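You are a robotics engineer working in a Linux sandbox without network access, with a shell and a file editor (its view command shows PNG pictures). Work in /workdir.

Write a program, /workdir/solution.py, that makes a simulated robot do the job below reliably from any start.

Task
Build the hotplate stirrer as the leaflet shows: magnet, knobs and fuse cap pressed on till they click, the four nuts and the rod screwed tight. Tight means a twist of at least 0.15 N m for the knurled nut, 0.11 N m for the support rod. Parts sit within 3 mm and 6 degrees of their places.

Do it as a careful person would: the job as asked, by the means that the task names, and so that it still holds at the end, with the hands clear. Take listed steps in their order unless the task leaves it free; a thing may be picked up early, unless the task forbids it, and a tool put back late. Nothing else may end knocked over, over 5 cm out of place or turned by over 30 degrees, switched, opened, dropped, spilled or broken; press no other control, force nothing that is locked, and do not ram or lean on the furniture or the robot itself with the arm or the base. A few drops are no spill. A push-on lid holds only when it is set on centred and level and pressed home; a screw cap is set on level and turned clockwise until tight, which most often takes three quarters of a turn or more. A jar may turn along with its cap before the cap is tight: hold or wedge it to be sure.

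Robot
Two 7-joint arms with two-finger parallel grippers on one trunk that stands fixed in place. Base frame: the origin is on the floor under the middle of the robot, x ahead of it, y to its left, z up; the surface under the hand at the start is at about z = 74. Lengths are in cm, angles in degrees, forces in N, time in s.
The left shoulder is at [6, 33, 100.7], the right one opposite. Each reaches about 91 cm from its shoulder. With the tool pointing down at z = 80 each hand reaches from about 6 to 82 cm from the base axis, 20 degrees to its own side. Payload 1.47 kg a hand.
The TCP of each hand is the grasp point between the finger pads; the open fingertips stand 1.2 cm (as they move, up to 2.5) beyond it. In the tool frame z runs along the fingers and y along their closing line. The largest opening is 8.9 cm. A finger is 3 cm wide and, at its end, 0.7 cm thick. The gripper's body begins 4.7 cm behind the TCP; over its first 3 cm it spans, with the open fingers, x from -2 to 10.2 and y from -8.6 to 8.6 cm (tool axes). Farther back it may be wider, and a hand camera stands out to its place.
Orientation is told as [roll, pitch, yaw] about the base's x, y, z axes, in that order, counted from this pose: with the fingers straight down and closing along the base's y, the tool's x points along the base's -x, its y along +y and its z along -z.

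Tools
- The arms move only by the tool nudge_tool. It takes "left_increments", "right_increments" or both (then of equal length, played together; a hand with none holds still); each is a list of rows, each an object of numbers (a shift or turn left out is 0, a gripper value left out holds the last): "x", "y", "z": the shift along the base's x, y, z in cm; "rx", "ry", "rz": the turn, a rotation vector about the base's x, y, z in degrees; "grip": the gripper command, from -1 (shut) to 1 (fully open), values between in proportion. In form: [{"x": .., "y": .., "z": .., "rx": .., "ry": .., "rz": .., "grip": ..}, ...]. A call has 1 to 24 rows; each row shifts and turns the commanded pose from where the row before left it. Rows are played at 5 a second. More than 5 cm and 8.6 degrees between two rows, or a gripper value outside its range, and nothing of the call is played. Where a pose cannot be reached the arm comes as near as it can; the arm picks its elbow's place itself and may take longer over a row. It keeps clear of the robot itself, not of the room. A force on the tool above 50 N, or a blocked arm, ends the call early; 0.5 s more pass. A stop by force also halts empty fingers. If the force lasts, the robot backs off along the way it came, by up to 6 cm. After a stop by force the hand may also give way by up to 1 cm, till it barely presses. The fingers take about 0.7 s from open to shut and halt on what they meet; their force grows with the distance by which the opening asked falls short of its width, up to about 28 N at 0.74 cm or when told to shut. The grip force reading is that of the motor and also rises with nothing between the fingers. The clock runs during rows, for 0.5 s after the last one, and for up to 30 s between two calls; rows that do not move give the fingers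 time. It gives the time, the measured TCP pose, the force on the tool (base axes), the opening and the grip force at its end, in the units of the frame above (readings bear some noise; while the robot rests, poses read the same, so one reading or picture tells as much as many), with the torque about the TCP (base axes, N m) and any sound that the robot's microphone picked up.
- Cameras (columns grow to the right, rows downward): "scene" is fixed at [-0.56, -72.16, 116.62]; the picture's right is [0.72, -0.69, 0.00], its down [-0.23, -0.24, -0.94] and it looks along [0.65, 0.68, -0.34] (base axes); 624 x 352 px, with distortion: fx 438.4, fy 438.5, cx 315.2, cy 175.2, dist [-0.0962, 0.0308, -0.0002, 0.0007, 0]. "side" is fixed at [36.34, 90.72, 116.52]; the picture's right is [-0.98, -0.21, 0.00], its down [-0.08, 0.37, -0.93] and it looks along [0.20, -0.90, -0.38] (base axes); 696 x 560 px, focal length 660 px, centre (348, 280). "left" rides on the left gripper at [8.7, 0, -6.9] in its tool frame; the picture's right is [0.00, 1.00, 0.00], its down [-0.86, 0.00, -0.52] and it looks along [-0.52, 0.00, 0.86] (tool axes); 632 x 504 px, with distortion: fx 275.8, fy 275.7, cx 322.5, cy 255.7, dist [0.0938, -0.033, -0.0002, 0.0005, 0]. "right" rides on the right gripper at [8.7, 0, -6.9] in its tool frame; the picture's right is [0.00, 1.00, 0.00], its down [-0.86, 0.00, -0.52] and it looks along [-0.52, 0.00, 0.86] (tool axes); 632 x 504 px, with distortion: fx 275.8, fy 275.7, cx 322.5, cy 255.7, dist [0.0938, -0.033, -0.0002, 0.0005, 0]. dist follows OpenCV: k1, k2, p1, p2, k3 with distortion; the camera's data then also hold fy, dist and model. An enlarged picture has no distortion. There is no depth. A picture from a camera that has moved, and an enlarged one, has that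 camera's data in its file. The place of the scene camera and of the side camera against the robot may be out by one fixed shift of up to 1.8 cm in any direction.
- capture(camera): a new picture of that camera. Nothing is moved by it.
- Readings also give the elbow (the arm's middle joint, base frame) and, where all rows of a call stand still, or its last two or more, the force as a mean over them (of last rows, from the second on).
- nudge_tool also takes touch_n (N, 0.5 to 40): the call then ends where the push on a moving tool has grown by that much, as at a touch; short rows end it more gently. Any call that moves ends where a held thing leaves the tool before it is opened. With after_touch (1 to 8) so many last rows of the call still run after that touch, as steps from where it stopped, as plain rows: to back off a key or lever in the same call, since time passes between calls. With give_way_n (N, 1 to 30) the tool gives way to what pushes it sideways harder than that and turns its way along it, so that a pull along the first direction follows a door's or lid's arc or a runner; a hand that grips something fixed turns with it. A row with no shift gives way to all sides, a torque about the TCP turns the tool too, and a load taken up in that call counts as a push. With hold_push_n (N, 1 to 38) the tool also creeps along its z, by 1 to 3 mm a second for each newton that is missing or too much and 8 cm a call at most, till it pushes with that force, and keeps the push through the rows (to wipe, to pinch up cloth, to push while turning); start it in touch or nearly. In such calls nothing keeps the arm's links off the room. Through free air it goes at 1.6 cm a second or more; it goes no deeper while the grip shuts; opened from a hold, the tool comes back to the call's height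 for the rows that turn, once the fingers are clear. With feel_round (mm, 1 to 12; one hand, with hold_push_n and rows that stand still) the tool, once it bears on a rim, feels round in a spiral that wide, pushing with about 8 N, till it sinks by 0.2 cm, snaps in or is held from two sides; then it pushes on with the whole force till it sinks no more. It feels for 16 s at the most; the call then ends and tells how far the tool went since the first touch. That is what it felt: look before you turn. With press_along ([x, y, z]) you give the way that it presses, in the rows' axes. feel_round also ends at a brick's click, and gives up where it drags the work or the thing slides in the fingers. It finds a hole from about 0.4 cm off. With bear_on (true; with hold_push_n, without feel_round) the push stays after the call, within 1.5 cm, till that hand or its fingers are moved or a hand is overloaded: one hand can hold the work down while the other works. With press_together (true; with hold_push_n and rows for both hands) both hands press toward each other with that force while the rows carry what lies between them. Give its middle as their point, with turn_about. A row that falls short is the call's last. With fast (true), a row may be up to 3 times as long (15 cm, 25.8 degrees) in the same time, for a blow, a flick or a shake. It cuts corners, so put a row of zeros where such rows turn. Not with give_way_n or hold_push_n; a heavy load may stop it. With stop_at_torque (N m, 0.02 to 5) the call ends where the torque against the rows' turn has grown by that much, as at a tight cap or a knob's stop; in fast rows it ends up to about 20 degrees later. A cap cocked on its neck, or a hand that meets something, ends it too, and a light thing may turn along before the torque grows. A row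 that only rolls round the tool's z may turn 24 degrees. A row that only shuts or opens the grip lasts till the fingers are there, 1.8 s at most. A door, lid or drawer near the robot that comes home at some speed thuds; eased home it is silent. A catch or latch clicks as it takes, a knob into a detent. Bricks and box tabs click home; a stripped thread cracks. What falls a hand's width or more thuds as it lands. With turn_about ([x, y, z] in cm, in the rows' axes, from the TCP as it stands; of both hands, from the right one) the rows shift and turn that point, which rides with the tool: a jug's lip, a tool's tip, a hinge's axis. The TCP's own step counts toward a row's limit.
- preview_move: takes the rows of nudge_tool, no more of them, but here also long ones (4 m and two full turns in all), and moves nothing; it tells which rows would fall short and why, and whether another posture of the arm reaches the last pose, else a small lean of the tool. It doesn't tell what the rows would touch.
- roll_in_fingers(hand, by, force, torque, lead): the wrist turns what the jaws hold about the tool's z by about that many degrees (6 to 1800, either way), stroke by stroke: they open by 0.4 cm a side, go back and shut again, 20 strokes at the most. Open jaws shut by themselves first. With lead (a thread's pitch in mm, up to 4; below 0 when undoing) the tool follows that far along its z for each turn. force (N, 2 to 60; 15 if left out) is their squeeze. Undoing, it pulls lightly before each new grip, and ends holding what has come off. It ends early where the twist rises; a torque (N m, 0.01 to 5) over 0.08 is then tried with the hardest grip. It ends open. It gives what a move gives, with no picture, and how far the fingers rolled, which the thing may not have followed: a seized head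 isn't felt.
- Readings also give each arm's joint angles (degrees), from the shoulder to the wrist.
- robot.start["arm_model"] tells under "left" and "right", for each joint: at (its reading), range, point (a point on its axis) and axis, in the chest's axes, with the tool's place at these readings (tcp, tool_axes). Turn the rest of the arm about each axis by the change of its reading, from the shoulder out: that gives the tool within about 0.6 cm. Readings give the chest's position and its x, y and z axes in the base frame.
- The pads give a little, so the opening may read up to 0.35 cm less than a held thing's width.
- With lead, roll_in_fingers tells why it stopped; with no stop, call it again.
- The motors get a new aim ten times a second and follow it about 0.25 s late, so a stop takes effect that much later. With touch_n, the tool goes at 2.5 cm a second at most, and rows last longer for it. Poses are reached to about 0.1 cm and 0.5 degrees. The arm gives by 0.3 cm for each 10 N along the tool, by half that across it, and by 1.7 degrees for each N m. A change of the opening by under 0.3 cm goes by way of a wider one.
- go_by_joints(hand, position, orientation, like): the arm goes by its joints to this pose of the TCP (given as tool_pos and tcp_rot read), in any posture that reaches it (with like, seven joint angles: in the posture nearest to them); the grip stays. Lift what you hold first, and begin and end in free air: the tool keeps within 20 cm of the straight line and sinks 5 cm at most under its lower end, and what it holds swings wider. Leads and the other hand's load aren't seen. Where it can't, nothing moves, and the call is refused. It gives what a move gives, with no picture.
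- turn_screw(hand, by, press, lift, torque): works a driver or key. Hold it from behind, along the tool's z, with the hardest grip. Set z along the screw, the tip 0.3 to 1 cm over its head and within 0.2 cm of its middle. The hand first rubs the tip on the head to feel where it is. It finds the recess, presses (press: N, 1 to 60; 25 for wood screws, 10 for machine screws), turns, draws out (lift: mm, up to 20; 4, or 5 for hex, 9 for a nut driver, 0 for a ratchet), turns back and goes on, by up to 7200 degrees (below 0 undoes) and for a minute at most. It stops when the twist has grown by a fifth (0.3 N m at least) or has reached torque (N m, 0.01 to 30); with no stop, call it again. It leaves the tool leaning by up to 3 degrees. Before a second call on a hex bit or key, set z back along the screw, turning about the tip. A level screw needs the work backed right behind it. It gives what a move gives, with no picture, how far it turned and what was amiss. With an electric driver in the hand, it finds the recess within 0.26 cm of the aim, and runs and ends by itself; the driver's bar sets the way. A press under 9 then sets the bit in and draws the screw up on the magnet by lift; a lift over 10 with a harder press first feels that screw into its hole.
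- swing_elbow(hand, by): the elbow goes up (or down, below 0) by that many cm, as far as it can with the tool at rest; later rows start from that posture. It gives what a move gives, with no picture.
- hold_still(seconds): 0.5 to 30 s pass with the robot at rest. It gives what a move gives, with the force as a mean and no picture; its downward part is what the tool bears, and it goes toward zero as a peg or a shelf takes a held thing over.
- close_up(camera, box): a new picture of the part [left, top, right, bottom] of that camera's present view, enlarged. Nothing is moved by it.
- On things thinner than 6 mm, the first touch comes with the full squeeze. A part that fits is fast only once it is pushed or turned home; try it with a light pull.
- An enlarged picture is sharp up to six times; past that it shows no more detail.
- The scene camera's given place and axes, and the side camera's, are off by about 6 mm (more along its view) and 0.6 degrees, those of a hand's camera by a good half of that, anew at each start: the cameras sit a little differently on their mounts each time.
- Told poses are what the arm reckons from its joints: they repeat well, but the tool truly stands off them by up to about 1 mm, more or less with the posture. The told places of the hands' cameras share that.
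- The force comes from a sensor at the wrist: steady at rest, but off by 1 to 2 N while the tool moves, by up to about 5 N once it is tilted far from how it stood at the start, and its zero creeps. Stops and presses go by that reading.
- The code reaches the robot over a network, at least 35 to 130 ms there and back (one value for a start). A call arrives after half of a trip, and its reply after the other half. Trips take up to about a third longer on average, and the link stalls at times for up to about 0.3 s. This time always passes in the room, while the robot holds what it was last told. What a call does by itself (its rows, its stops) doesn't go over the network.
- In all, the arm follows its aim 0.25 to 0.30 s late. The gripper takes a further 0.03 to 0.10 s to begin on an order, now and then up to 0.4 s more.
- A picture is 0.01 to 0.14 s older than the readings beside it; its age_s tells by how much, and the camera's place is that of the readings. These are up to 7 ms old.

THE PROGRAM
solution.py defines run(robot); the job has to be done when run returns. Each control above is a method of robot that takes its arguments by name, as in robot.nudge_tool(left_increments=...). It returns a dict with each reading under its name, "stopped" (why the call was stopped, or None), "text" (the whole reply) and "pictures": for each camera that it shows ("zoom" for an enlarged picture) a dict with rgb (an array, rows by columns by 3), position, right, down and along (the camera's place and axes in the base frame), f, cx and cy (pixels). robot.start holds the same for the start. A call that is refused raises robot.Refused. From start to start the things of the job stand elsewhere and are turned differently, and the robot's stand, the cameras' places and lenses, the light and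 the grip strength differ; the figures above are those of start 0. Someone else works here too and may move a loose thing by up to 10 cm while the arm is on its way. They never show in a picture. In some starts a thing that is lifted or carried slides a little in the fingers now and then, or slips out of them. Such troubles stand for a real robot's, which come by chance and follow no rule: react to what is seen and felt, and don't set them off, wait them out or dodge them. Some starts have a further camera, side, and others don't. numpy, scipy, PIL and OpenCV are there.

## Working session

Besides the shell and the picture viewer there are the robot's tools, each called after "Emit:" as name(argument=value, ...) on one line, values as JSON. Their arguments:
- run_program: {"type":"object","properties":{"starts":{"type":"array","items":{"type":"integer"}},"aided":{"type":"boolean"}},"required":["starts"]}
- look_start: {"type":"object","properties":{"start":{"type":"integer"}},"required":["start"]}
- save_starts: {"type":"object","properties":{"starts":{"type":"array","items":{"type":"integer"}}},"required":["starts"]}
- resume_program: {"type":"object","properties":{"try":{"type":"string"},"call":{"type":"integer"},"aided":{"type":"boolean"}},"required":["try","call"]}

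Start 0 reads:
time_s: 0.0
left_tool_pos: [36.47, 14.29, 110.62]
left_tcp_rot: [0.0, 0.1, 0.1]
left_ft_force: [0.0, 0.0, 0.0]
left_torque: [0.0, 0.0, 0.0]
left_width: 8.88
left_finger_force: 0.0
left_joint angles: [60.6, -25.0, -22.0, 116.2, -9.1, 87.3, -139.1]
left_elbow: [3.81, 40.91, 129.31]
right_tool_pos: [38.58, -25.52, 110.47]
right_tcp_rot: [0.0, 0.0, 0.1]
right_ft_force: [0.0, 0.0, 0.0]
right_torque: [0.0, 0.0, 0.0]
right_width: 8.88
right_finger_force: 0.1
right_joint angles: [75.6, -41.6, -40.5, 118.6, -25.6, 94.9, -139.3]
right_elbow: [5.2, -49.8, 125.3]
chest position: [-0.01, -0.0, 100.7]
chest axes: [[1.0, 0.0004, 0.0], [-0.0004, 1.0, 0.0], [0.0, 0.0, 1.0]]
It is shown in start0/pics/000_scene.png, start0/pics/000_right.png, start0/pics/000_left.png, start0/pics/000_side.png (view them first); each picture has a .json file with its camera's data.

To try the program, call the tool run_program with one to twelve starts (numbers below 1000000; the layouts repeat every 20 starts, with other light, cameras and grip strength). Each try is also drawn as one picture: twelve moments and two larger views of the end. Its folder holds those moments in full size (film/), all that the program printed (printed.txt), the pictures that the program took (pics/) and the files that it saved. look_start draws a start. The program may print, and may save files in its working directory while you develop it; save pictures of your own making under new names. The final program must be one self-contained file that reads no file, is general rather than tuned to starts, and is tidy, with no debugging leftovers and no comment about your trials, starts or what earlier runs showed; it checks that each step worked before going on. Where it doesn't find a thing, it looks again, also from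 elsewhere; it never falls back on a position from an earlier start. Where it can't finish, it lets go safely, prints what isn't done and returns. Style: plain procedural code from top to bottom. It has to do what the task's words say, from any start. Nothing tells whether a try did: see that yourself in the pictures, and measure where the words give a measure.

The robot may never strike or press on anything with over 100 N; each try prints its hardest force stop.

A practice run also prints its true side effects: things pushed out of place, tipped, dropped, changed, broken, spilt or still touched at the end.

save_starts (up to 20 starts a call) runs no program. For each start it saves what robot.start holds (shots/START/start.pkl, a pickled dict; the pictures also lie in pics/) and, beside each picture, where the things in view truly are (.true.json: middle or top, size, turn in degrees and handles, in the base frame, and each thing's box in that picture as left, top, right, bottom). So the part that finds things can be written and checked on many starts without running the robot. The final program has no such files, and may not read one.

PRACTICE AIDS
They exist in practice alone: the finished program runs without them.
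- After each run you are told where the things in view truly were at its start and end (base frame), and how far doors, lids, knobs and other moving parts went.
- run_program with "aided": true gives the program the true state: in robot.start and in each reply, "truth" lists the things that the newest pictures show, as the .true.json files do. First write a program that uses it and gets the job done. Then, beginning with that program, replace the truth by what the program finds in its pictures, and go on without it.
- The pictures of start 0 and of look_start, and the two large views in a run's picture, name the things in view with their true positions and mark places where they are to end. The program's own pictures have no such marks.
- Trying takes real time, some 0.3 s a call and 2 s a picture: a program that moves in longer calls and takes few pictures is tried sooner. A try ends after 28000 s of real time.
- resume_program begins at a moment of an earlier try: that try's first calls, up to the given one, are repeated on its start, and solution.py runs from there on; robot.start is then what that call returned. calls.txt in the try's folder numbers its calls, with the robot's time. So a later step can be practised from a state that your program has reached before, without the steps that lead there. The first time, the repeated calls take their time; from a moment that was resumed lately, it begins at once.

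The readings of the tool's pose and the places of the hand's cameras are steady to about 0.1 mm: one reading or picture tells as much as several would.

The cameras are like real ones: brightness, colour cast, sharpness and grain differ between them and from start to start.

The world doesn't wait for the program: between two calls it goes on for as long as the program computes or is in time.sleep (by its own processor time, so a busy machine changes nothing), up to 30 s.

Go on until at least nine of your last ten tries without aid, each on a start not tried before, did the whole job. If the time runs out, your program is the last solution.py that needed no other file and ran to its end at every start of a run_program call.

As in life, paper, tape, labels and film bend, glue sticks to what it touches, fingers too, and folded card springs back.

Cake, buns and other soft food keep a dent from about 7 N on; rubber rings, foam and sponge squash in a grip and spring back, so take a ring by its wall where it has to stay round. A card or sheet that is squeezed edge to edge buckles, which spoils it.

```bash
cd /workdir; ls -laR . | head -60; nproc; free -g; python3 -c "import sys, numpy, scipy, cv2, PIL; print(sys.version, numpy.__version__, scipy.__version__, cv2.__version__, PIL.__version__)"
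```

```text
.:
total 16
drwxr-xr-x  4 agent agent 4096 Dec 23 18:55 .
drwxr-xr-x 22 root  root  4096 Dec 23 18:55 ..
drwxr-xr-x  2 agent agent 4096 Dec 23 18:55 pics
drwxr-xr-x  3 agent agent 4096 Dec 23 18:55 start0

./pics:
total 8
drwxr-xr-x 2 agent agent 4096 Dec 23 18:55 .
drwxr-xr-x 4 agent agent 4096 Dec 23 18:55 ..

./start0:
total 12
drwxr-xr-x 3 agent agent 4096 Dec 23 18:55 .
drwxr-xr-x 4 agent agent 4096 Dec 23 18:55 ..
drwxr-xr-x 2 agent agent 4096 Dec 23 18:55 pics

./start0/pics:
total 1712
drwxr-xr-x 2 agent agent   4096 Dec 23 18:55 .
drwxr-xr-x 3 agent agent   4096 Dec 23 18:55 ..
-rw-r--r-- 1 agent agent    271 Jan  1  1970 000_left.json
-rw-r--r-- 1 agent agent 417300 Jan  1  1970 000_left.png
-rw-r--r-- 1 agent agent    272 Jan  1  1970 000_right.json
-rw-r--r-- 1 agent agent 466329 Jan  1  1970 000_right.png
-rw-r--r-- 1 agent agent    276 Jan  1  1970 000_scene.json
-rw-r--r-- 1 agent agent 323975 Jan  1  1970 000_scene.png
-rw-r--r-- 1 agent agent    194 Jan  1  1970 000_side.json
-rw-r--r-- 1 agent agent 514025 Jan  1  1970 000_side.png
2
               total        used        free      shared  buff/cache   available
Mem:               3           0           3           0           0           3
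Swap:              0           0           0
3.13.15 (main, Aug  5 2026, 12:25:43) [GCC 15.3.0] 2.3.5 1.16.1 4.12.0 12.3.0
```

View /workdir/start0/pics/000_scene.png

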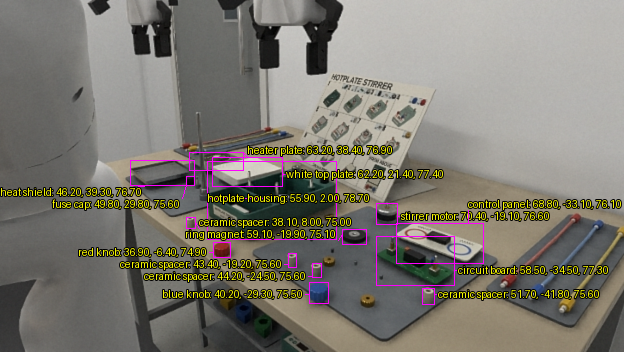

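View /workdir/start0/pics/000_right.png

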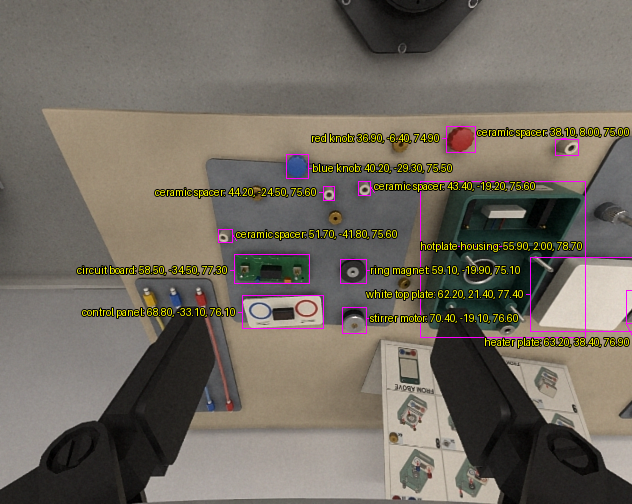

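View /workdir/start0/pics/000_left.png

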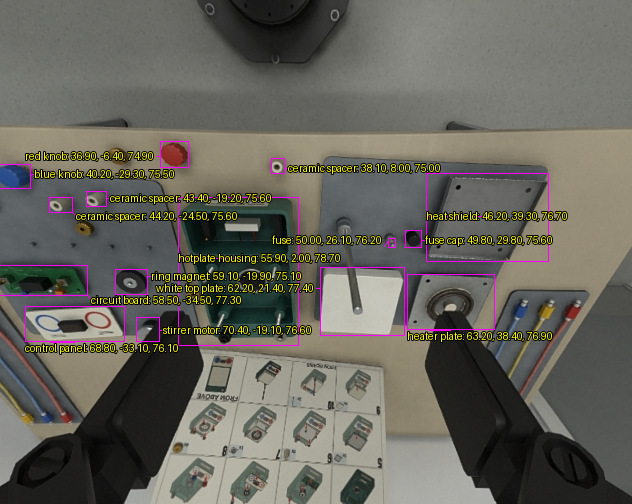

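View /workdir/start0/pics/000_side.png

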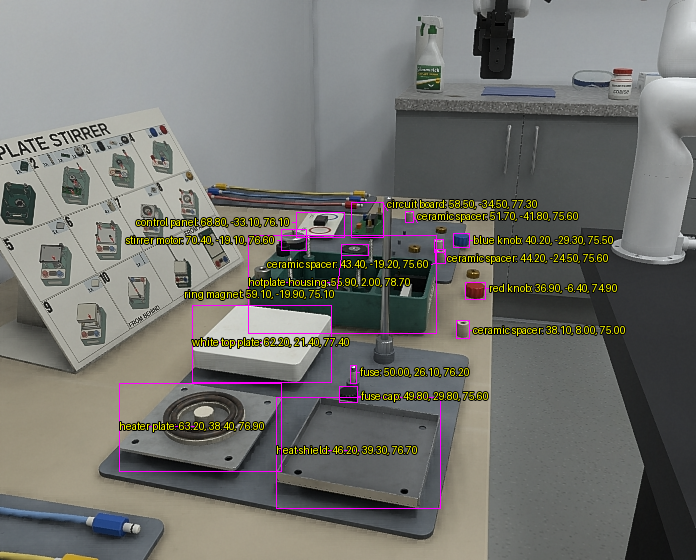

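Emit:
save_starts(starts=[0,1,2,3,4,5,6,7,8,9,10,11,12,13,14,15,16,17,18,19])

```text
shots/0: start.pkl, pics/000_scene.true.json, pics/000_right.true.json, pics/000_left.true.json, pics/000_side.true.json
shots/1: start.pkl, pics/000_scene.true.json, pics/000_right.true.json, pics/000_left.true.json, pics/000_side.true.json
shots/2: start.pkl, pics/000_scene.true.json, pics/000_right.true.json, pics/000_left.true.json, pics/000_side.true.json
shots/3: start.pkl, pics/000_scene.true.json, pics/000_right.true.json, pics/000_left.true.json, pics/000_side.true.json
shots/4: start.pkl, pics/000_scene.true.json, pics/000_right.true.json, pics/000_left.true.json, pics/000_side.true.json
shots/5: start.pkl, pics/000_scene.true.json, pics/000_right.true.json, pics/000_left.true.json, pics/000_side.true.json
shots/6: start.pkl, pics/000_scene.true.json, pics/000_right.true.json, pics/000_left.true.json, pics/000_side.true.json
shots/7: start.pkl, pics/000_scene.true.json, pics/000_right.true.json, pics/000_left.true.json, pics/000_side.true.json
shots/8: start.pkl, pics/000_scene.true.json, pics/000_right.true.json, pics/000_left.true.json, pics/000_side.true.json
shots/9: start.pkl, pics/000_scene.true.json, pics/000_right.true.json, pics/000_left.true.json, pics/000_side.true.json
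shots/10: start.pkl, pics/000_scene.true.json, pics/000_right.true.json, pics/000_left.true.json, pics/000_side.true.json
shots/11: start.pkl, pics/000_scene.true.json, pics/000_right.true.json, pics/000_left.true.json, pics/000_side.true.json
shots/12: start.pkl, pics/000_scene.true.json, pics/000_right.true.json, pics/000_left.true.json, pics/000_side.true.json
shots/13: start.pkl, pics/000_scene.true.json, pics/000_right.true.json, pics/000_left.true.json, pics/000_side.true.json
shots/14: start.pkl, pics/000_scene.true.json, pics/000_right.true.json, pics/000_left.true.json, pics/000_side.true.json
shots/15: start.pkl, pics/000_scene.true.json, pics/000_right.true.json, pics/000_left.true.json, pics/000_side.true.json
shots/16: start.pkl, pics/000_scene.true.json, pics/000_right.true.json, pics/000_left.true.json, pics/000_side.true.json
shots/17: start.pkl, pics/000_scene.true.json, pics/000_right.true.json, pics/000_left.true.json, pics/000_side.true.json
shots/18: start.pkl, pics/000_scene.true.json, pics/000_right.true.json, pics/000_left.true.json, pics/000_side.true.json
shots/19: start.pkl, pics/000_scene.true.json, pics/000_right.true.json, pics/000_left.true.json, pics/000_side.true.json
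```

```bash
cd /workdir; cat start0/pics/*.json; ls -R shots | head -40
```

```text
{"position": [27.79, 14.23, 117.41], "right": [-0.0008, 1.0, 0.0005], "down": [0.8565, 0.0004, 0.5162], "along": [0.5162, 0.0009, -0.8565], "f": 275.8, "cx": 322.5, "cy": 255.7, "fy": 275.7, "dist": [0.0938, -0.033, -0.0002, 0.0005, 0], "model": "radial", "age_s": 0.016}{"position": [29.91, -25.45, 117.43], "right": [-0.0004, 1.0, 0.0004], "down": [0.8556, 0.0001, 0.5177], "along": [0.5177, 0.0006, -0.8556], "f": 275.8, "cx": 322.5, "cy": 255.7, "fy": 275.7, "dist": [0.0938, -0.033, -0.0002, 0.0005, 0], "model": "radial", "age_s": 0.043}{"position": [-0.56, -72.16, 116.62], "right": [0.7234, -0.6905, 0.0], "down": [-0.2321, -0.2432, -0.9418], "along": [0.6503, 0.6813, -0.3361], "f": 438.4, "cx": 315.2, "cy": 175.2, "fy": 438.5, "dist": [-0.0962, 0.0308, -0.0002, 0.0007, 0], "model": "radial", "age_s": 0.016}{"position": [36.34, 90.72, 116.52], "right": [-0.9769, -0.2137, 0.0], "down": [-0.081, 0.3702, -0.9254], "along": [0.1977, -0.904, -0.379], "f": 659.7, "cx": 348.0, "cy": 280.0, "age_s": 0.022}shots:
0
1
10
11
12
13
14
15
16
17
18
19
2
3
4
5
6
7
8
9

shots/0:
pics
start.pkl

shots/0/pics:
000_left.json
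000_left.png
000_left.true.json
000_right.json
000_right.png
000_right.true.json
000_scene.json
000_scene.png
000_scene.true.json
000_side.json
000_side.png
000_side.true.json
```

```bash
cd /workdir; cat shots/0/pics/000_left.true.json; echo; python3 -c "
import pickle
s=pickle.load(open('shots/0/start.pkl','rb'))
for k,v in s.items():
    if k=='pictures':
        for c,p in v.items(): print(c,{a:(b if a!='rgb' else b.shape) for a,b in p.items()})
    else: print(k,repr(v))
"
```

```text
{"time_s": 0.0, "things": [{"name": "hotplate housing", "centre": [55.9, 2.0, 78.7], "size": [15.6, 25.7, 9.4], "yaw": -90.0, "tilt": 0, "foot_top_z": [74.0, 83.3], "box": [178, 197, 298, 345]}, {"name": "stirrer motor", "centre": [70.4, -19.1, 76.6], "size": [4.4, 4.4, 4.1], "yaw": -58.0, "tilt": 0, "foot_top_z": [74.6, 78.7], "box": [136, 317, 159, 341]}, {"name": "circuit board", "centre": [58.5, -34.5, 77.3], "size": [13.0, 5.6, 3.8], "yaw": -92.0, "tilt": 0, "foot_top_z": [75.4, 79.2], "box": [-4, 265, 87, 295]}, {"name": "control panel", "centre": [68.8, -33.1, 76.1], "size": [15.2, 7.6, 1.4], "yaw": -86.0, "tilt": 0, "foot_top_z": [75.4, 76.8], "box": [25, 306, 124, 341]}, {"name": "fuse", "centre": [50.0, 26.1, 76.2], "size": [0.6, 0.6, 3.2], "yaw": -93.0, "tilt": 0, "foot_top_z": [74.6, 77.8], "box": [388, 238, 395, 247]}, {"name": "heat shield", "centre": [46.2, 39.3, 76.7], "size": [13.2, 13.2, 1.0], "yaw": -93.0, "tilt": 0, "foot_top_z": [76.2, 77.2], "box": [426, 173, 548, 261]}, {"name": "ceramic spacer", "centre": [38.1, 8.0, 75.0], "size": [1.6, 1.6, 2.0], "yaw": 150.0, "tilt": 0, "foot_top_z": [74.0, 76.0], "box": [271, 158, 284, 173]}, {"name": "ceramic spacer", "centre": [51.7, -41.8, 75.6], "size": [1.6, 1.6, 2.0], "yaw": 55.0, "tilt": 0, "foot_top_z": [74.6, 76.6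]}, {"name": "ceramic spacer", "centre": [44.2, -24.5, 75.6], "size": [1.6, 1.6, 2.0], "yaw": 11.0, "tilt": 0, "foot_top_z": [74.6, 76.6], "box": [49, 197, 72, 212]}, {"name": "ceramic spacer", "centre": [43.4, -19.2, 75.6], "size": [1.6, 1.6, 2.0], "yaw": 102.0, "tilt": 0, "foot_top_z": [74.6, 76.6], "box": [86, 191, 106, 206]}, {"name": "heater plate", "centre": [63.2, 38.4, 76.9], "size": [12.6, 12.6, 1.5], "yaw": -93.0, "tilt": 0, "foot_top_z": [76.2, 77.7], "box": [407, 274, 494, 329]}, {"name": "white top plate", "centre": [62.2, 21.4, 77.4], "size": [13.6, 13.6, 2.4], "yaw": -93.0, "tilt": 0, "foot_top_z": [76.2, 78.6], "box": [320, 267, 404, 335]}, {"name": "ring magnet", "centre": [59.1, -19.9, 75.1], "size": [4.8, 4.8, 1.0], "yaw": 150.0, "tilt": 0, "foot_top_z": [74.6, 75.6], "box": [115, 269, 147, 294]}, {"name": "red knob", "centre": [36.9, -6.4, 74.9], "size": [3.0, 3.0, 1.8], "yaw": 82.0, "tilt": 0, "foot_top_z": [74.0, 75.8], "box": [160, 141, 188, 167]}, {"name": "blue knob", "centre": [40.2, -29.3, 75.5], "size": [3.0, 3.0, 1.8], "yaw": 4.0, "tilt": 0, "foot_top_z": [74.6, 76.4], "box": [-5, 164, 30, 188]}, {"name": "fuse cap", "centre": [49.8, 29.8, 75.6], "size": [2.1, 2.1, 2.1], "yaw": 34.0, "tilt": 0, "foot_top_z": [74.6, 76.7], "box": [405, 230, 421, 247]}]}
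stopped None
text 'time_s: 0.0\nleft_tool_pos: [36.47, 14.29, 110.62]\nleft_tcp_rot: [0.0, 0.1, 0.1]\nleft_ft_force: [0.0, 0.0, 0.0]\nleft_torque: [0.0, 0.0, 0.0]\nleft_width: 8.88\nleft_finger_force: 0.0\nleft_joint angles: [60.6, -25.0, -22.0, 116.2, -9.1, 87.3, -139.1]\nleft_elbow: [3.81, 40.91, 129.31]\nright_tool_pos: [38.58, -25.52, 110.47]\nright_tcp_rot: [0.0, 0.0, 0.1]\nright_ft_force: [0.0, 0.0, 0.0]\nright_torque: [0.0, 0.0, 0.0]\nright_width: 8.88\nright_finger_force: 0.1\nright_joint angles: [75.6, -41.6, -40.5, 118.6, -25.6, 94.9, -139.3]\nright_elbow: [5.2, -49.8, 125.3]\nchest position: [-0.01, -0.0, 100.7]\nchest axes: [[1.0, 0.0004, 0.0], [-0.0004, 1.0, 0.0], [0.0, 0.0, 1.0]]'
time_s 0.0
left_tool_pos [36.47, 14.29, 110.62]
left_tcp_rot [0.0, 0.1, 0.1]
left_ft_force [0.0, 0.0, 0.0]
left_torque [0.0, 0.0, 0.0]
left_width 8.88
left_finger_force 0.0
left_joint angles [60.6, -25.0, -22.0, 116.2, -9.1, 87.3, -139.1]
left_elbow [3.81, 40.91, 129.31]
right_tool_pos [38.58, -25.52, 110.47]
right_tcp_rot [0.0, 0.0, 0.1]
right_ft_force [0.0, 0.0, 0.0]
right_torque [0.0, 0.0, 0.0]
right_width 8.88
right_finger_force 0.1
right_joint angles [75.6, -41.6, -40.5, 118.6, -25.6, 94.9, -139.3]
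right_elbow [5.2, -49.8, 125.3]
chest position [-0.01, -0.0, 100.7]
chest axes [[1.0, 0.0004, 0.0], [-0.0004, 1.0, 0.0], [0.0, 0.0, 1.0]]
scene {'position': array([ -0.56, -72.16, 116.62]), 'right': array([ 0.7234, -0.6905,  0.    ]), 'down': array([-0.2321, -0.2432, -0.9418]), 'along': array([ 0.6503,  0.6813, -0.3361]), 'f': 438.4, 'cx': 315.2, 'cy': 175.2, 'fy': 438.5, 'dist': array([-0.0962,  0.0308, -0.0002,  0.0007,  0.    ]), 'model': 'radial', 'age_s': 0.016, 'rgb': (352, 624, 3)}
right {'position': array([ 29.91, -25.45, 117.43]), 'right': array([-4.e-04,  1.e+00,  4.e-04]), 'down': array([8.556e-01, 1.000e-04, 5.177e-01]), 'along': array([ 5.177e-01,  6.000e-04, -8.556e-01]), 'f': 275.8, 'cx': 322.5, 'cy': 255.7, 'fy': 275.7, 'dist': array([ 0.0938, -0.033 , -0.0002,  0.0005,  0.    ]), 'model': 'radial', 'age_s': 0.043, 'rgb': (504, 632, 3)}
left {'position': array([ 27.79,  14.23, 117.41]), 'right': array([-8.e-04,  1.e+00,  5.e-04]), 'down': array([8.565e-01, 4.000e-04, 5.162e-01]), 'along': array([ 0.5162,  0.0009, -0.8565]), 'f': 275.8, 'cx': 322.5, 'cy': 255.7, 'fy': 275.7, 'dist': array([ 0.0938, -0.033 , -0.0002,  0.0005,  0.    ]), 'model': 'radial', 'age_s': 0.016, 'rgb': (504, 632, 3)}
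side {'position': array([ 36.34,  90.72, 116.52]), 'right': array([-0.9769, -0.2137,  0.    ]), 'down': array([-0.081 ,  0.3702, -0.9254]), 'along': array([ 0.1977, -0.904 , -0.379 ]), 'f': 659.7, 'cx': 348.0, 'cy': 280.0, 'age_s': 0.022, 'rgb': (560, 696, 3)}
arm_model {'left': {'at': [60.55, -25.02, -22.05, 116.2, -9.11, 87.28, -139.09], 'range': [[-175.0, 175.0], [-116.0, 118.0], [-175.0, 175.0], [-3.0, 181.0], [-175.0, 175.0], [-95.0, 178.0], [-175.0, 175.0]], 'point': [[6.0, 33.0, 0.0], [6.0, 33.0, 0.0], [-0.09, 43.79, 26.55], [3.79, 40.92, 28.61], [30.75, 19.24, 34.6], [30.75, 19.24, 34.6], [36.49, 14.27, 24.89]], 'axis': [[0.0, 0.0, -1.0], [0.8708, 0.4916, 0.0], [0.208, -0.3683, -0.9061], [0.6399, 0.7519, -0.1588], [-0.7556, 0.6533, 0.0482], [0.654, 0.7565, -0.0007], [0.0011, 0.0, 1.0]], 'slides': [False, False, False, False, False, False, False], 'tcp': [36.48, 14.27, 9.91], 'tool_axes': [[-1.0, -0.0011, 0.0011], [-0.0011, 1.0, 0.0], [-0.0011, 0.0, -1.0]]}, 'right': {'at': [75.55, -41.63, -40.45, 118.63, -25.64, 94.9, -139.34], 'range': [[-175.0, 175.0], [-116.0, 118.0], [-175.0, 175.0], [-3.0, 181.0], [-175.0, 175.0], [-95.0, 178.0], [-175.0, 175.0]], 'point': [[6.0, -33.0, 0.0], [6.0, -33.0, 0.0], [1.14, -51.85, 21.9], [5.19, -49.81, 24.55], [32.79, -30.49, 34.45], [32.79, -30.49, 34.45], [38.56, -25.54, 24.75]], 'axis': [[0.0, 0.0, 1.0], [-0.9684, 0.2495, 0.0], [-0.1658, -0.6433, 0.7474], [-0.6159, 0.6595, 0.431], [0.7555, 0.6496, 0.0857], [-0.652, 0.7582, -0.0001], [0.0003, 0.0001, -1.0]], 'slides': [False, False, False, False, False, False, False], 'tcp': [38.56, -25.53, 9.77], 'tool_axes': [[-1.0, -0.0006, -0.0003], [-0.0006, 1.0, 0.0001], [0.0003, 0.0001, -1.0]]}}
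```

```bash
cd /workdir; mkdir -p tmp; python3 -c "
from PIL import Image
ims=[Image.open(f'shots/{i}/pics/000_left.png') for i in range(6)]
W=Image.new('RGB',(632*3,504*2))
for i,m in enumerate(ims): W.paste(m,((i%3)*632,(i//3)*504))
W.save('tmp/m.png')
"
```

```text
(no output)
```

View /workdir/tmp/m.png

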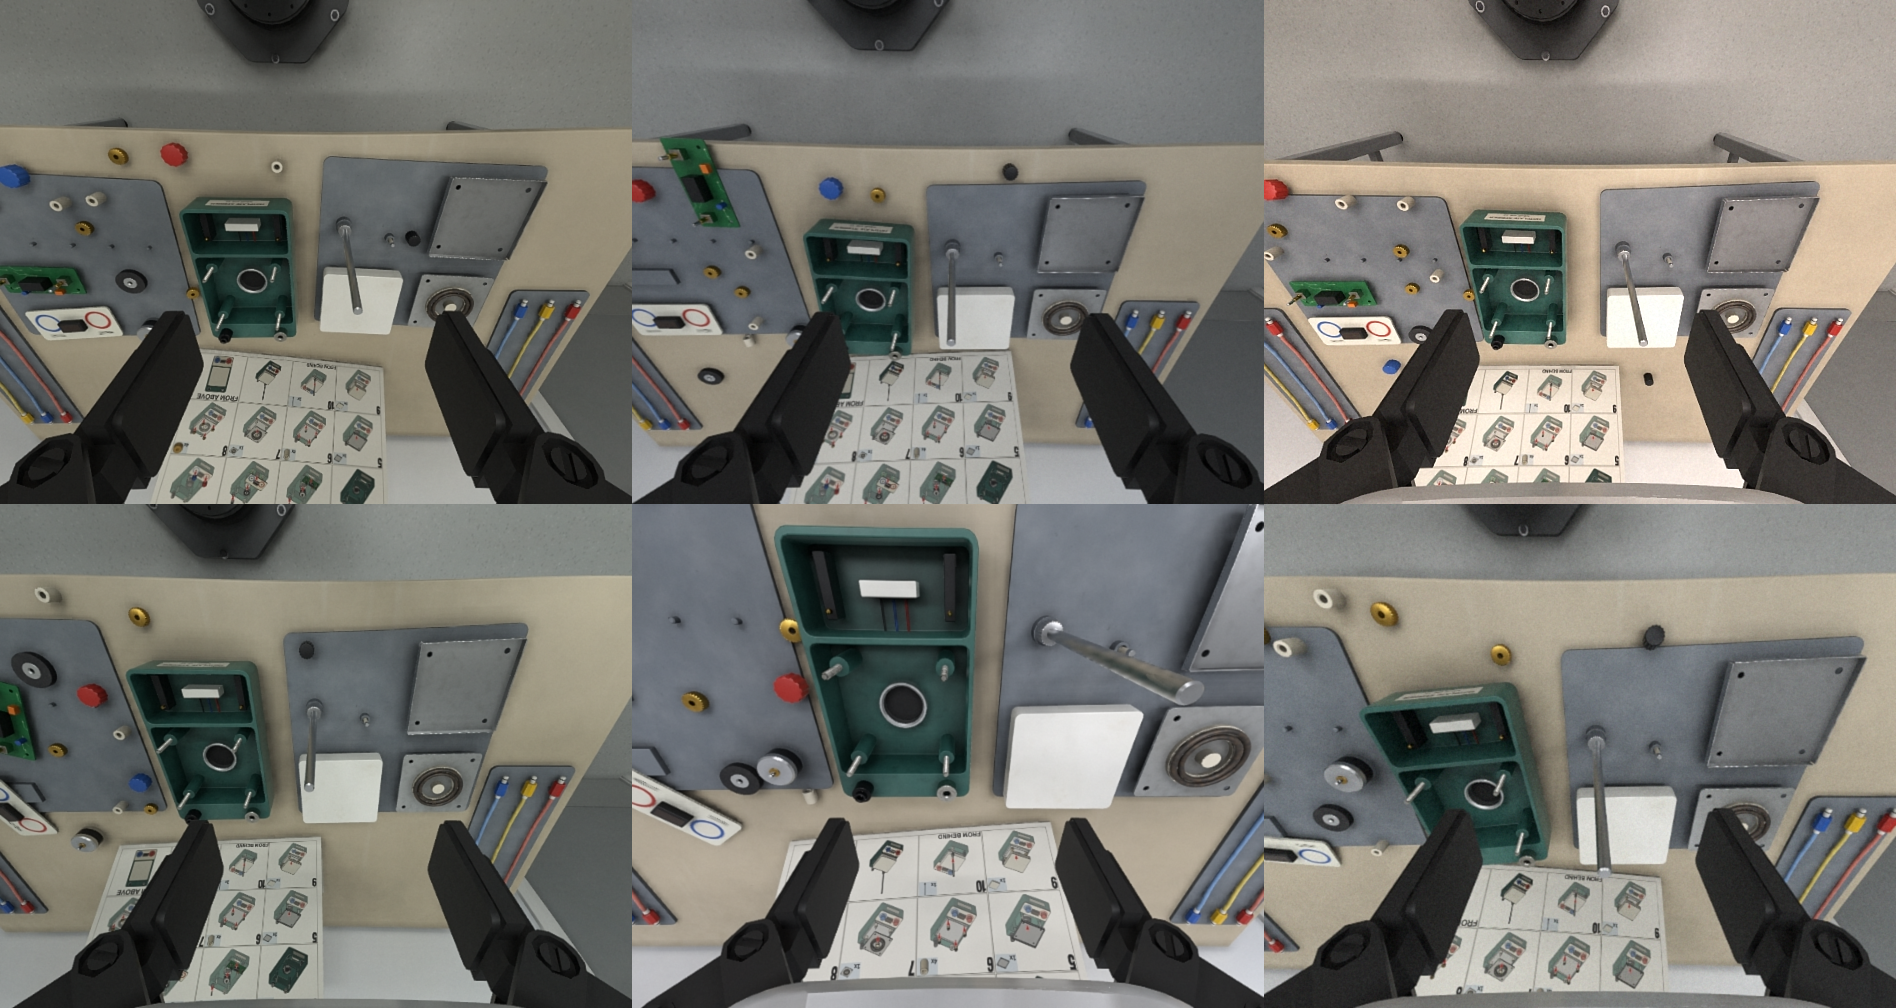

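```bash
cd /workdir; cat > solution.py <<'EOF'
import numpy as np
from PIL import Image
def run(robot):
    r = robot.close_up(camera="scene", box=[290,60,450,210])
    print({k:v for k,v in r.items() if k!='pictures'})
    print({k:(v if k!='rgb' else v.shape) for k,v in r['pictures']['zoom'].items()})
    r = robot.close_up(camera="side", box=[0,100,250,380])
    r = robot.close_up(camera="left", box=[150,340,400,504])
    r = robot.nudge_tool(left_increments=[{"x":2,"ry":-5}]*5)
    print(r['text']); print(r.keys(), r['pictures'].keys())
    r = robot.capture(camera="left")
    print(r['text']); print(r.keys(), r['pictures'].keys())
EOF
```

```text
(no output)
```

Emit:
run_program(starts=[0], aided=true)

```text
start 0: the program ran to its end; ended at 2 s after 5 calls; force stops 0; side effects: none; picture: runs/002_start0/film.png
truly, at the start (base frame, cm): hotplate housing middle [55.9, 2.0, 78.7], turned -90.0 degrees; stirrer motor middle [70.4, -19.1, 76.6], turned -58.0 degrees; circuit board middle [58.5, -34.5, 77.3], turned -92.0 degrees; control panel middle [68.8, -33.1, 76.1], turned -86.0 degrees; fuse middle [50.0, 26.1, 76.2], turned -93.0 degrees; heat shield middle [46.2, 39.3, 76.7], turned -93.0 degrees; ceramic spacer middle [38.1, 8.0, 75.0], turned 150.0 degrees; ceramic spacer middle [51.7, -41.8, 75.6], turned 55.0 degrees; ceramic spacer middle [44.2, -24.5, 75.6], turned 11.0 degrees; ceramic spacer middle [43.4, -19.2, 75.6], turned 102.0 degrees; heater plate middle [63.2, 38.4, 76.9], turned -93.0 degrees; white top plate middle [62.2, 21.4, 77.4], turned -93.0 degrees; ring magnet middle [59.1, -19.9, 75.1], turned 150.0 degrees; red knob middle [36.9, -6.4, 74.9], turned 82.0 degrees; blue knob middle [40.2, -29.3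, 75.5], turned 4.0 degrees; fuse cap middle [49.8, 29.8, 75.6], turned 34.0 degrees
truly, at the end (base frame, cm): hotplate housing middle [55.9, 2.0, 78.7], turned -90.0 degrees; stirrer motor middle [70.4, -19.1, 76.6], turned -58.0 degrees; circuit board middle [58.5, -34.5, 77.3], turned -92.0 degrees; control panel middle [68.8, -33.1, 76.1], turned -86.0 degrees; fuse middle [50.0, 26.1, 76.2], turned -93.0 degrees; heat shield middle [46.2, 39.3, 76.7], turned -93.0 degrees; ceramic spacer middle [38.1, 8.0, 75.0], turned 150.0 degrees; ceramic spacer middle [51.7, -41.8, 75.6], turned 55.0 degrees; ceramic spacer middle [44.2, -24.5, 75.6], turned 11.0 degrees; ceramic spacer middle [43.4, -19.2, 75.6], turned 102.0 degrees; heater plate middle [63.2, 38.4, 76.9], turned -93.0 degrees; white top plate middle [62.2, 21.4, 77.4], turned -93.0 degrees; ring magnet middle [59.1, -19.9, 75.1], turned 150.0 degrees; red knob middle [36.9, -6.4, 74.9], turned 82.0 degrees; blue knob middle [40.2, -29.3, 75.5], turned 4.0 degrees; fuse cap middle [49.8, 29.8, 75.6], turned 34.0 degrees
aw': 11.0, 'tilt': 0, 'foot_top_z': [74.6, 76.6]}, {'name': 'ceramic spacer', 'centre': [43.4, -19.2, 75.6], 'size': [1.6, 1.6, 2.0], 'yaw': 102.0, 'tilt': 0, 'foot_top_z': [74.6, 76.6]}, {'name': 'heater plate', 'centre': [63.2, 38.4, 76.9], 'size': [12.6, 12.6, 1.5], 'yaw': -93.0, 'tilt': 0, 'foot_top_z': [76.2, 77.7]}, {'name': 'white top plate', 'centre': [62.2, 21.4, 77.4], 'size': [13.6, 13.6, 2.4], 'yaw': -93.0, 'tilt': 0, 'foot_top_z': [76.2, 78.6]}, {'name': 'ring magnet', 'centre': [59.1, -19.9, 75.1], 'size': [4.8, 4.8, 1.0], 'yaw': 150.0, 'tilt': 0, 'foot_top_z': [74.6, 75.6]}, {'name': 'red knob', 'centre': [36.9, -6.4, 74.9], 'size': [3.0, 3.0, 1.8], 'yaw': 82.0, 'tilt':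 0, 'foot_top_z': [74.0, 75.8]}, {'name': 'blue knob', 'centre': [40.2, -29.3, 75.5], 'size': [3.0, 3.0, 1.8], 'yaw': 4.0, 'tilt': 0, 'foot_top_z': [74.6, 76.4]}, {'name': 'fuse cap', 'centre': [49.8, 29.8, 75.6], 'size': [2.1, 2.1, 2.1], 'yaw': 34.0, 'tilt': 0, 'foot_top_z': [74.6, 76.7]}]}
{'position': array([ -0.56, -72.16, 116.62]), 'right': array([ 0.7234, -0.6905,  0.    ]), 'down': array([-0.2321, -0.2432, -0.9418]), 'along': array([ 0.6503,  0.6813, -0.3361]), 'f': 1010.1, 'cx': 183.5, 'cy': 269.2, 'age_s': 0.019, 'rgb': (350, 624, 3)}
time_s: 1.8
left_tool_pos: [46.39, 14.19, 110.61]
left_tcp_rot: [0.0, -25.0, 0.2]
left_ft_force: [0.6, 0.3, -0.1]
left_torque: [-0.08, 0.08, -0.02]
left_width: 8.88
left_finger_force: 0.1
left_joint angles: [55.6, -25.0, -20.2, 124.1, -26.3, 60.9, -134.9]
left_elbow: [3.0, 40.6, 129.29]
right_tool_pos: [38.58, -25.52, 110.47]
right_tcp_rot: [0.0, 0.0, 0.1]
right_ft_force: [0.1, -0.1, 0.1]
right_torque: [0.02, 0.01, -0.01]
right_width: 8.88
right_finger_force: 0.0
right_joint angles: [75.6, -41.6, -40.5, 118.6, -25.6, 94.9, -139.4]
right_elbow: [5.2, -49.8, 125.3]
left joints allow a turn about the tool's z of: [60.0, -360.0]
chest position: [-0.01, -0.0, 100.7]
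chest axes: [[1.0, 0.0, 0.0], [0.0, 1.0, 0.0], [0.0, 0.0, 1.0]]
dict_keys(['stopped', 'text', 'time_s', 'left_tool_pos', 'left_tcp_rot', 'left_ft_force', 'left_torque', 'left_width', 'left_finger_force', 'left_joint angles', 'left_elbow', 'right_tool_pos', 'right_tcp_rot', 'right_ft_force', 'right_torque', 'right_width', 'right_finger_force', 'right_joint angles', 'right_elbow', "left joints allow a turn about the tool's z of", 'chest position', 'chest axes', 'truth', 'pictures']) dict_keys([])
taken
dict_keys(['stopped', 'text', 'taken', 'truth', 'pictures']) dict_keys(['left'])
```

```bash
cd /workdir; ls -R runs/002_start0; cat runs/002_start0/calls.txt; cut -c1-300 runs/002_start0/printed.txt | head
```

```text
runs/002_start0:
calls.txt
film
film.png
pics
printed.txt
solution.py

runs/002_start0/film:
00_0s.png
01_0s.png
02_0s.png
03_0s.png
04_0s.png
05_0s.png
06_2s.png
07_2s.png
08_2s.png
09_2s.png
10_2s.png
11_2s.png

runs/002_start0/pics:
000_left.json
000_left.png
000_right.json
000_right.png
000_scene.json
000_scene.png
000_side.json
000_side.png
001_zoom.json
001_zoom.png
002_zoom.json
002_zoom.png
003_zoom.json
003_zoom.png
005_left.json
005_left.png
1 0.1 s close_up
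2 0.1 s close_up
3 0.2 s close_up
4 1.8 s nudge_tool
5 1.9 s capture
{'stopped': None, 'text': '2.30 times; it has an f, cx and cy of its own', '2.30 times; it has an f, cx and cy of its own': '', 'truth': [{'name': 'hotplate housing', 'centre': [55.9, 2.0, 78.7], 'size': [15.6, 25.7, 9.4], 'yaw': -90.0, 'tilt': 0, 'foot_top_z': [74.0, 83.3]}, {'name': 'stirrer motor
{'position': array([ -0.56, -72.16, 116.62]), 'right': array([ 0.7234, -0.6905,  0.    ]), 'down': array([-0.2321, -0.2432, -0.9418]), 'along': array([ 0.6503,  0.6813, -0.3361]), 'f': 1010.1, 'cx': 183.5, 'cy': 269.2, 'age_s': 0.019, 'rgb': (350, 624, 3)}
time_s: 1.8
left_tool_pos: [46.39, 14.19, 110.61]
left_tcp_rot: [0.0, -25.0, 0.2]
left_ft_force: [0.6, 0.3, -0.1]
left_torque: [-0.08, 0.08, -0.02]
left_width: 8.88
left_finger_force: 0.1
left_joint angles: [55.6, -25.0, -20.2, 124.1, -26.3, 60.9, -134.9]
```

View /workdir/runs/002_start0/film.png

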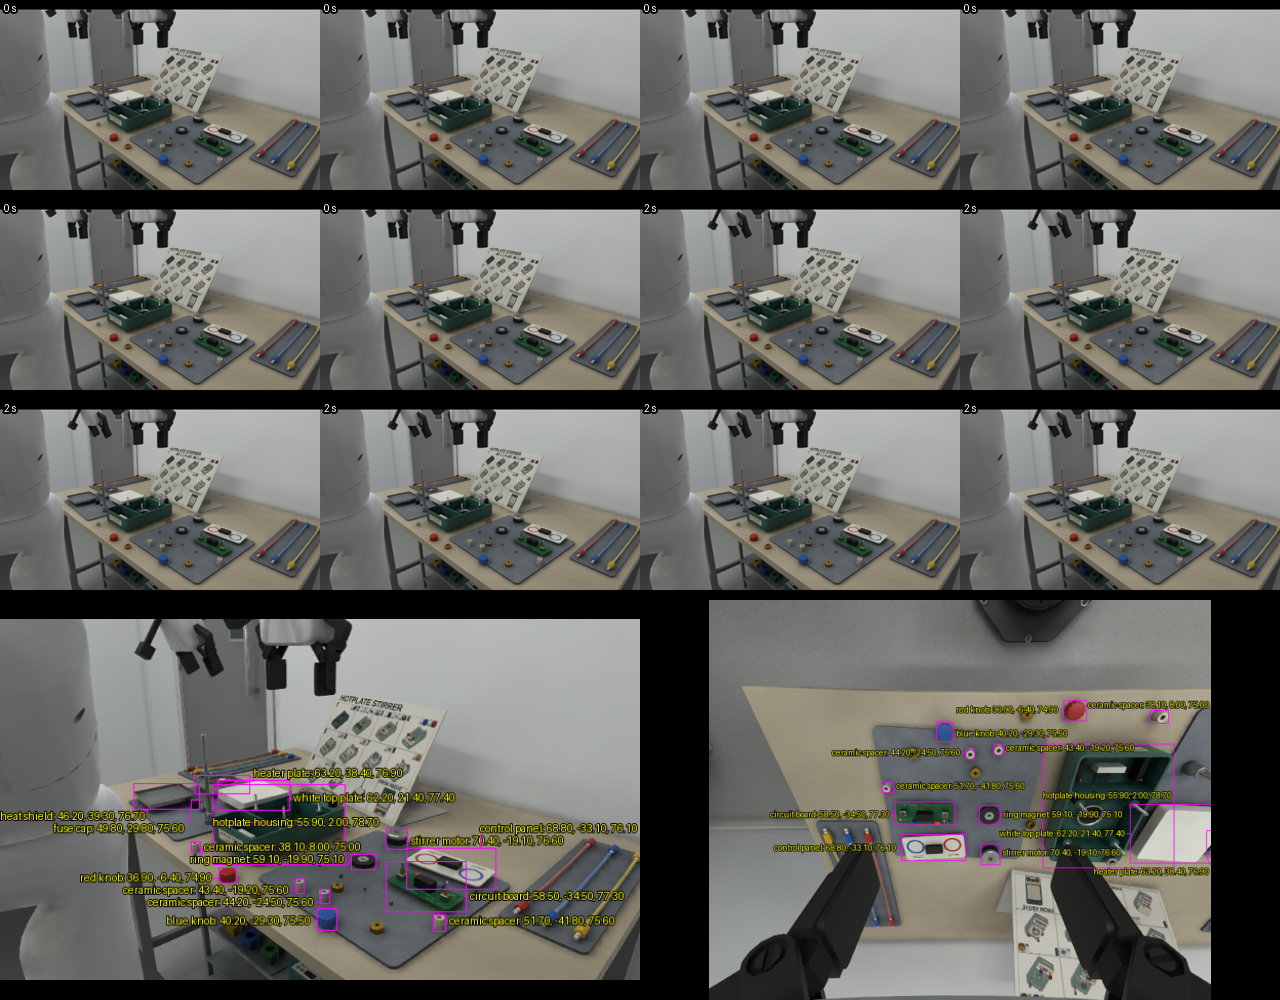

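```bash
cd /workdir; cat > solution.py <<'EOF'
import numpy as np
from PIL import Image
def run(robot):
    r = robot.nudge_tool(left_increments=[{"x":1.5,"y":-1.8,"z":-0.5,"ry":-1.5}]*10, right_increments=[{"y":-1.5}]*10)
    print(r['text'])
    r = robot.capture(camera="left")
    for b in ([170,200,330,330],[320,200,480,330],[170,300,330,430],[320,300,480,430],[150,180,500,460]):
        robot.close_up(camera="left", box=b)
EOF
```

```text
(no output)
```

Emit:
run_program(starts=[0])

```text
start 0: the program ran to its end; ended at 3 s after 7 calls; force stops 0; side effects: none; picture: runs/003_start0/film.png
truly, at the start (base frame, cm): hotplate housing middle [55.9, 2.0, 78.7], turned -90.0 degrees; stirrer motor middle [70.4, -19.1, 76.6], turned -58.0 degrees; circuit board middle [58.5, -34.5, 77.3], turned -92.0 degrees; control panel middle [68.8, -33.1, 76.1], turned -86.0 degrees; fuse middle [50.0, 26.1, 76.2], turned -93.0 degrees; heat shield middle [46.2, 39.3, 76.7], turned -93.0 degrees; ceramic spacer middle [38.1, 8.0, 75.0], turned 150.0 degrees; ceramic spacer middle [51.7, -41.8, 75.6], turned 55.0 degrees; ceramic spacer middle [44.2, -24.5, 75.6], turned 11.0 degrees; ceramic spacer middle [43.4, -19.2, 75.6], turned 102.0 degrees; heater plate middle [63.2, 38.4, 76.9], turned -93.0 degrees; white top plate middle [62.2, 21.4, 77.4], turned -93.0 degrees; ring magnet middle [59.1, -19.9, 75.1], turned 150.0 degrees; red knob middle [36.9, -6.4, 74.9], turned 82.0 degrees; blue knob middle [40.2, -29.3, 75.5], turned 4.0 degrees; fuse cap middle [49.8, 29.8, 75.6], turned 34.0 degrees
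truly, at the end (base frame, cm): hotplate housing middle [55.9, 2.0, 78.7], turned -90.0 degrees; stirrer motor middle [70.4, -19.1, 76.6], turned -58.0 degrees; circuit board middle [58.5, -34.5, 77.3], turned -92.0 degrees; control panel middle [68.8, -33.1, 76.1], turned -86.0 degrees; fuse middle [50.0, 26.1, 76.2], turned -93.0 degrees; heat shield middle [46.2, 39.3, 76.7], turned -93.0 degrees; ceramic spacer middle [38.1, 8.0, 75.0], turned 150.0 degrees; ceramic spacer middle [51.7, -41.8, 75.6], turned 55.0 degrees; ceramic spacer middle [44.2, -24.5, 75.6], turned 11.0 degrees; ceramic spacer middle [43.4, -19.2, 75.6], turned 102.0 degrees; heater plate middle [63.2, 38.4, 76.9], turned -93.0 degrees; white top plate middle [62.2, 21.4, 77.4], turned -93.0 degrees; ring magnet middle [59.1, -19.9, 75.1], turned 150.0 degrees; red knob middle [36.9, -6.4, 74.9], turned 82.0 degrees; blue knob middle [40.2, -29.3, 75.5], turned 4.0 degrees; fuse cap middle [49.8, 29.8, 75.6], turned 34.0 degrees
time_s: 2.6
left_tool_pos: [51.46, -3.73, 105.58]
left_tcp_rot: [0.2, -14.8, -0.2]
left_ft_force: [0.6, -0.4, -0.1]
left_torque: [0.03, 0.08, 0.02]
left_width: 8.88
left_finger_force: 0.1
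left_joint angles: [60.7, 12.6, -20.7, 91.3, -5.9, 65.9, -137.3]
left_elbow: [13.1, 24.2, 128.19]
right_tool_pos: [38.51, -40.52, 110.47]
right_tcp_rot: [0.1, -0.1, 0.1]
right_ft_force: [0.4, -0.1, -0.1]
right_torque: [0.02, 0.07, 0.0]
right_width: 8.88
right_finger_force: 0.1
right_joint angles: [66.5, -53.0, -45.3, 117.2, -35.5, 102.9, -154.0]
right_elbow: [1.0, -53.9, 121.29]
left joints allow a turn about the tool's z of: [40.0, -350.0]
right joints allow a turn about the tool's z of: [360.0, -60.0]
chest position: [-0.01, -0.0, 100.7]
chest axes: [[1.0, 0.0, 0.0], [0.0, 1.0, 0.0], [0.0, 0.0, 1.0]]
```

```bash
cd /workdir; ls runs/003_start0/pics; python3 -c "
from PIL import Image
import glob
fs=sorted(glob.glob('runs/003_start0/pics/00[2-9]*.png'))
ims=[Image.open(f).rotate(180) for f in fs]
W=Image.new('RGB',(632*3,504*2))
for i,m in enumerate(ims): W.paste(m,((i%3)*632,(i//3)*504))
W.save('tmp/m.png')
"
```

```text
000_left.json
000_left.png
000_right.json
000_right.png
000_scene.json
000_scene.png
000_side.json
000_side.png
002_left.json
002_left.png
003_zoom.json
003_zoom.png
004_zoom.json
004_zoom.png
005_zoom.json
005_zoom.png
006_zoom.json
006_zoom.png
007_zoom.json
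007_zoom.png
```

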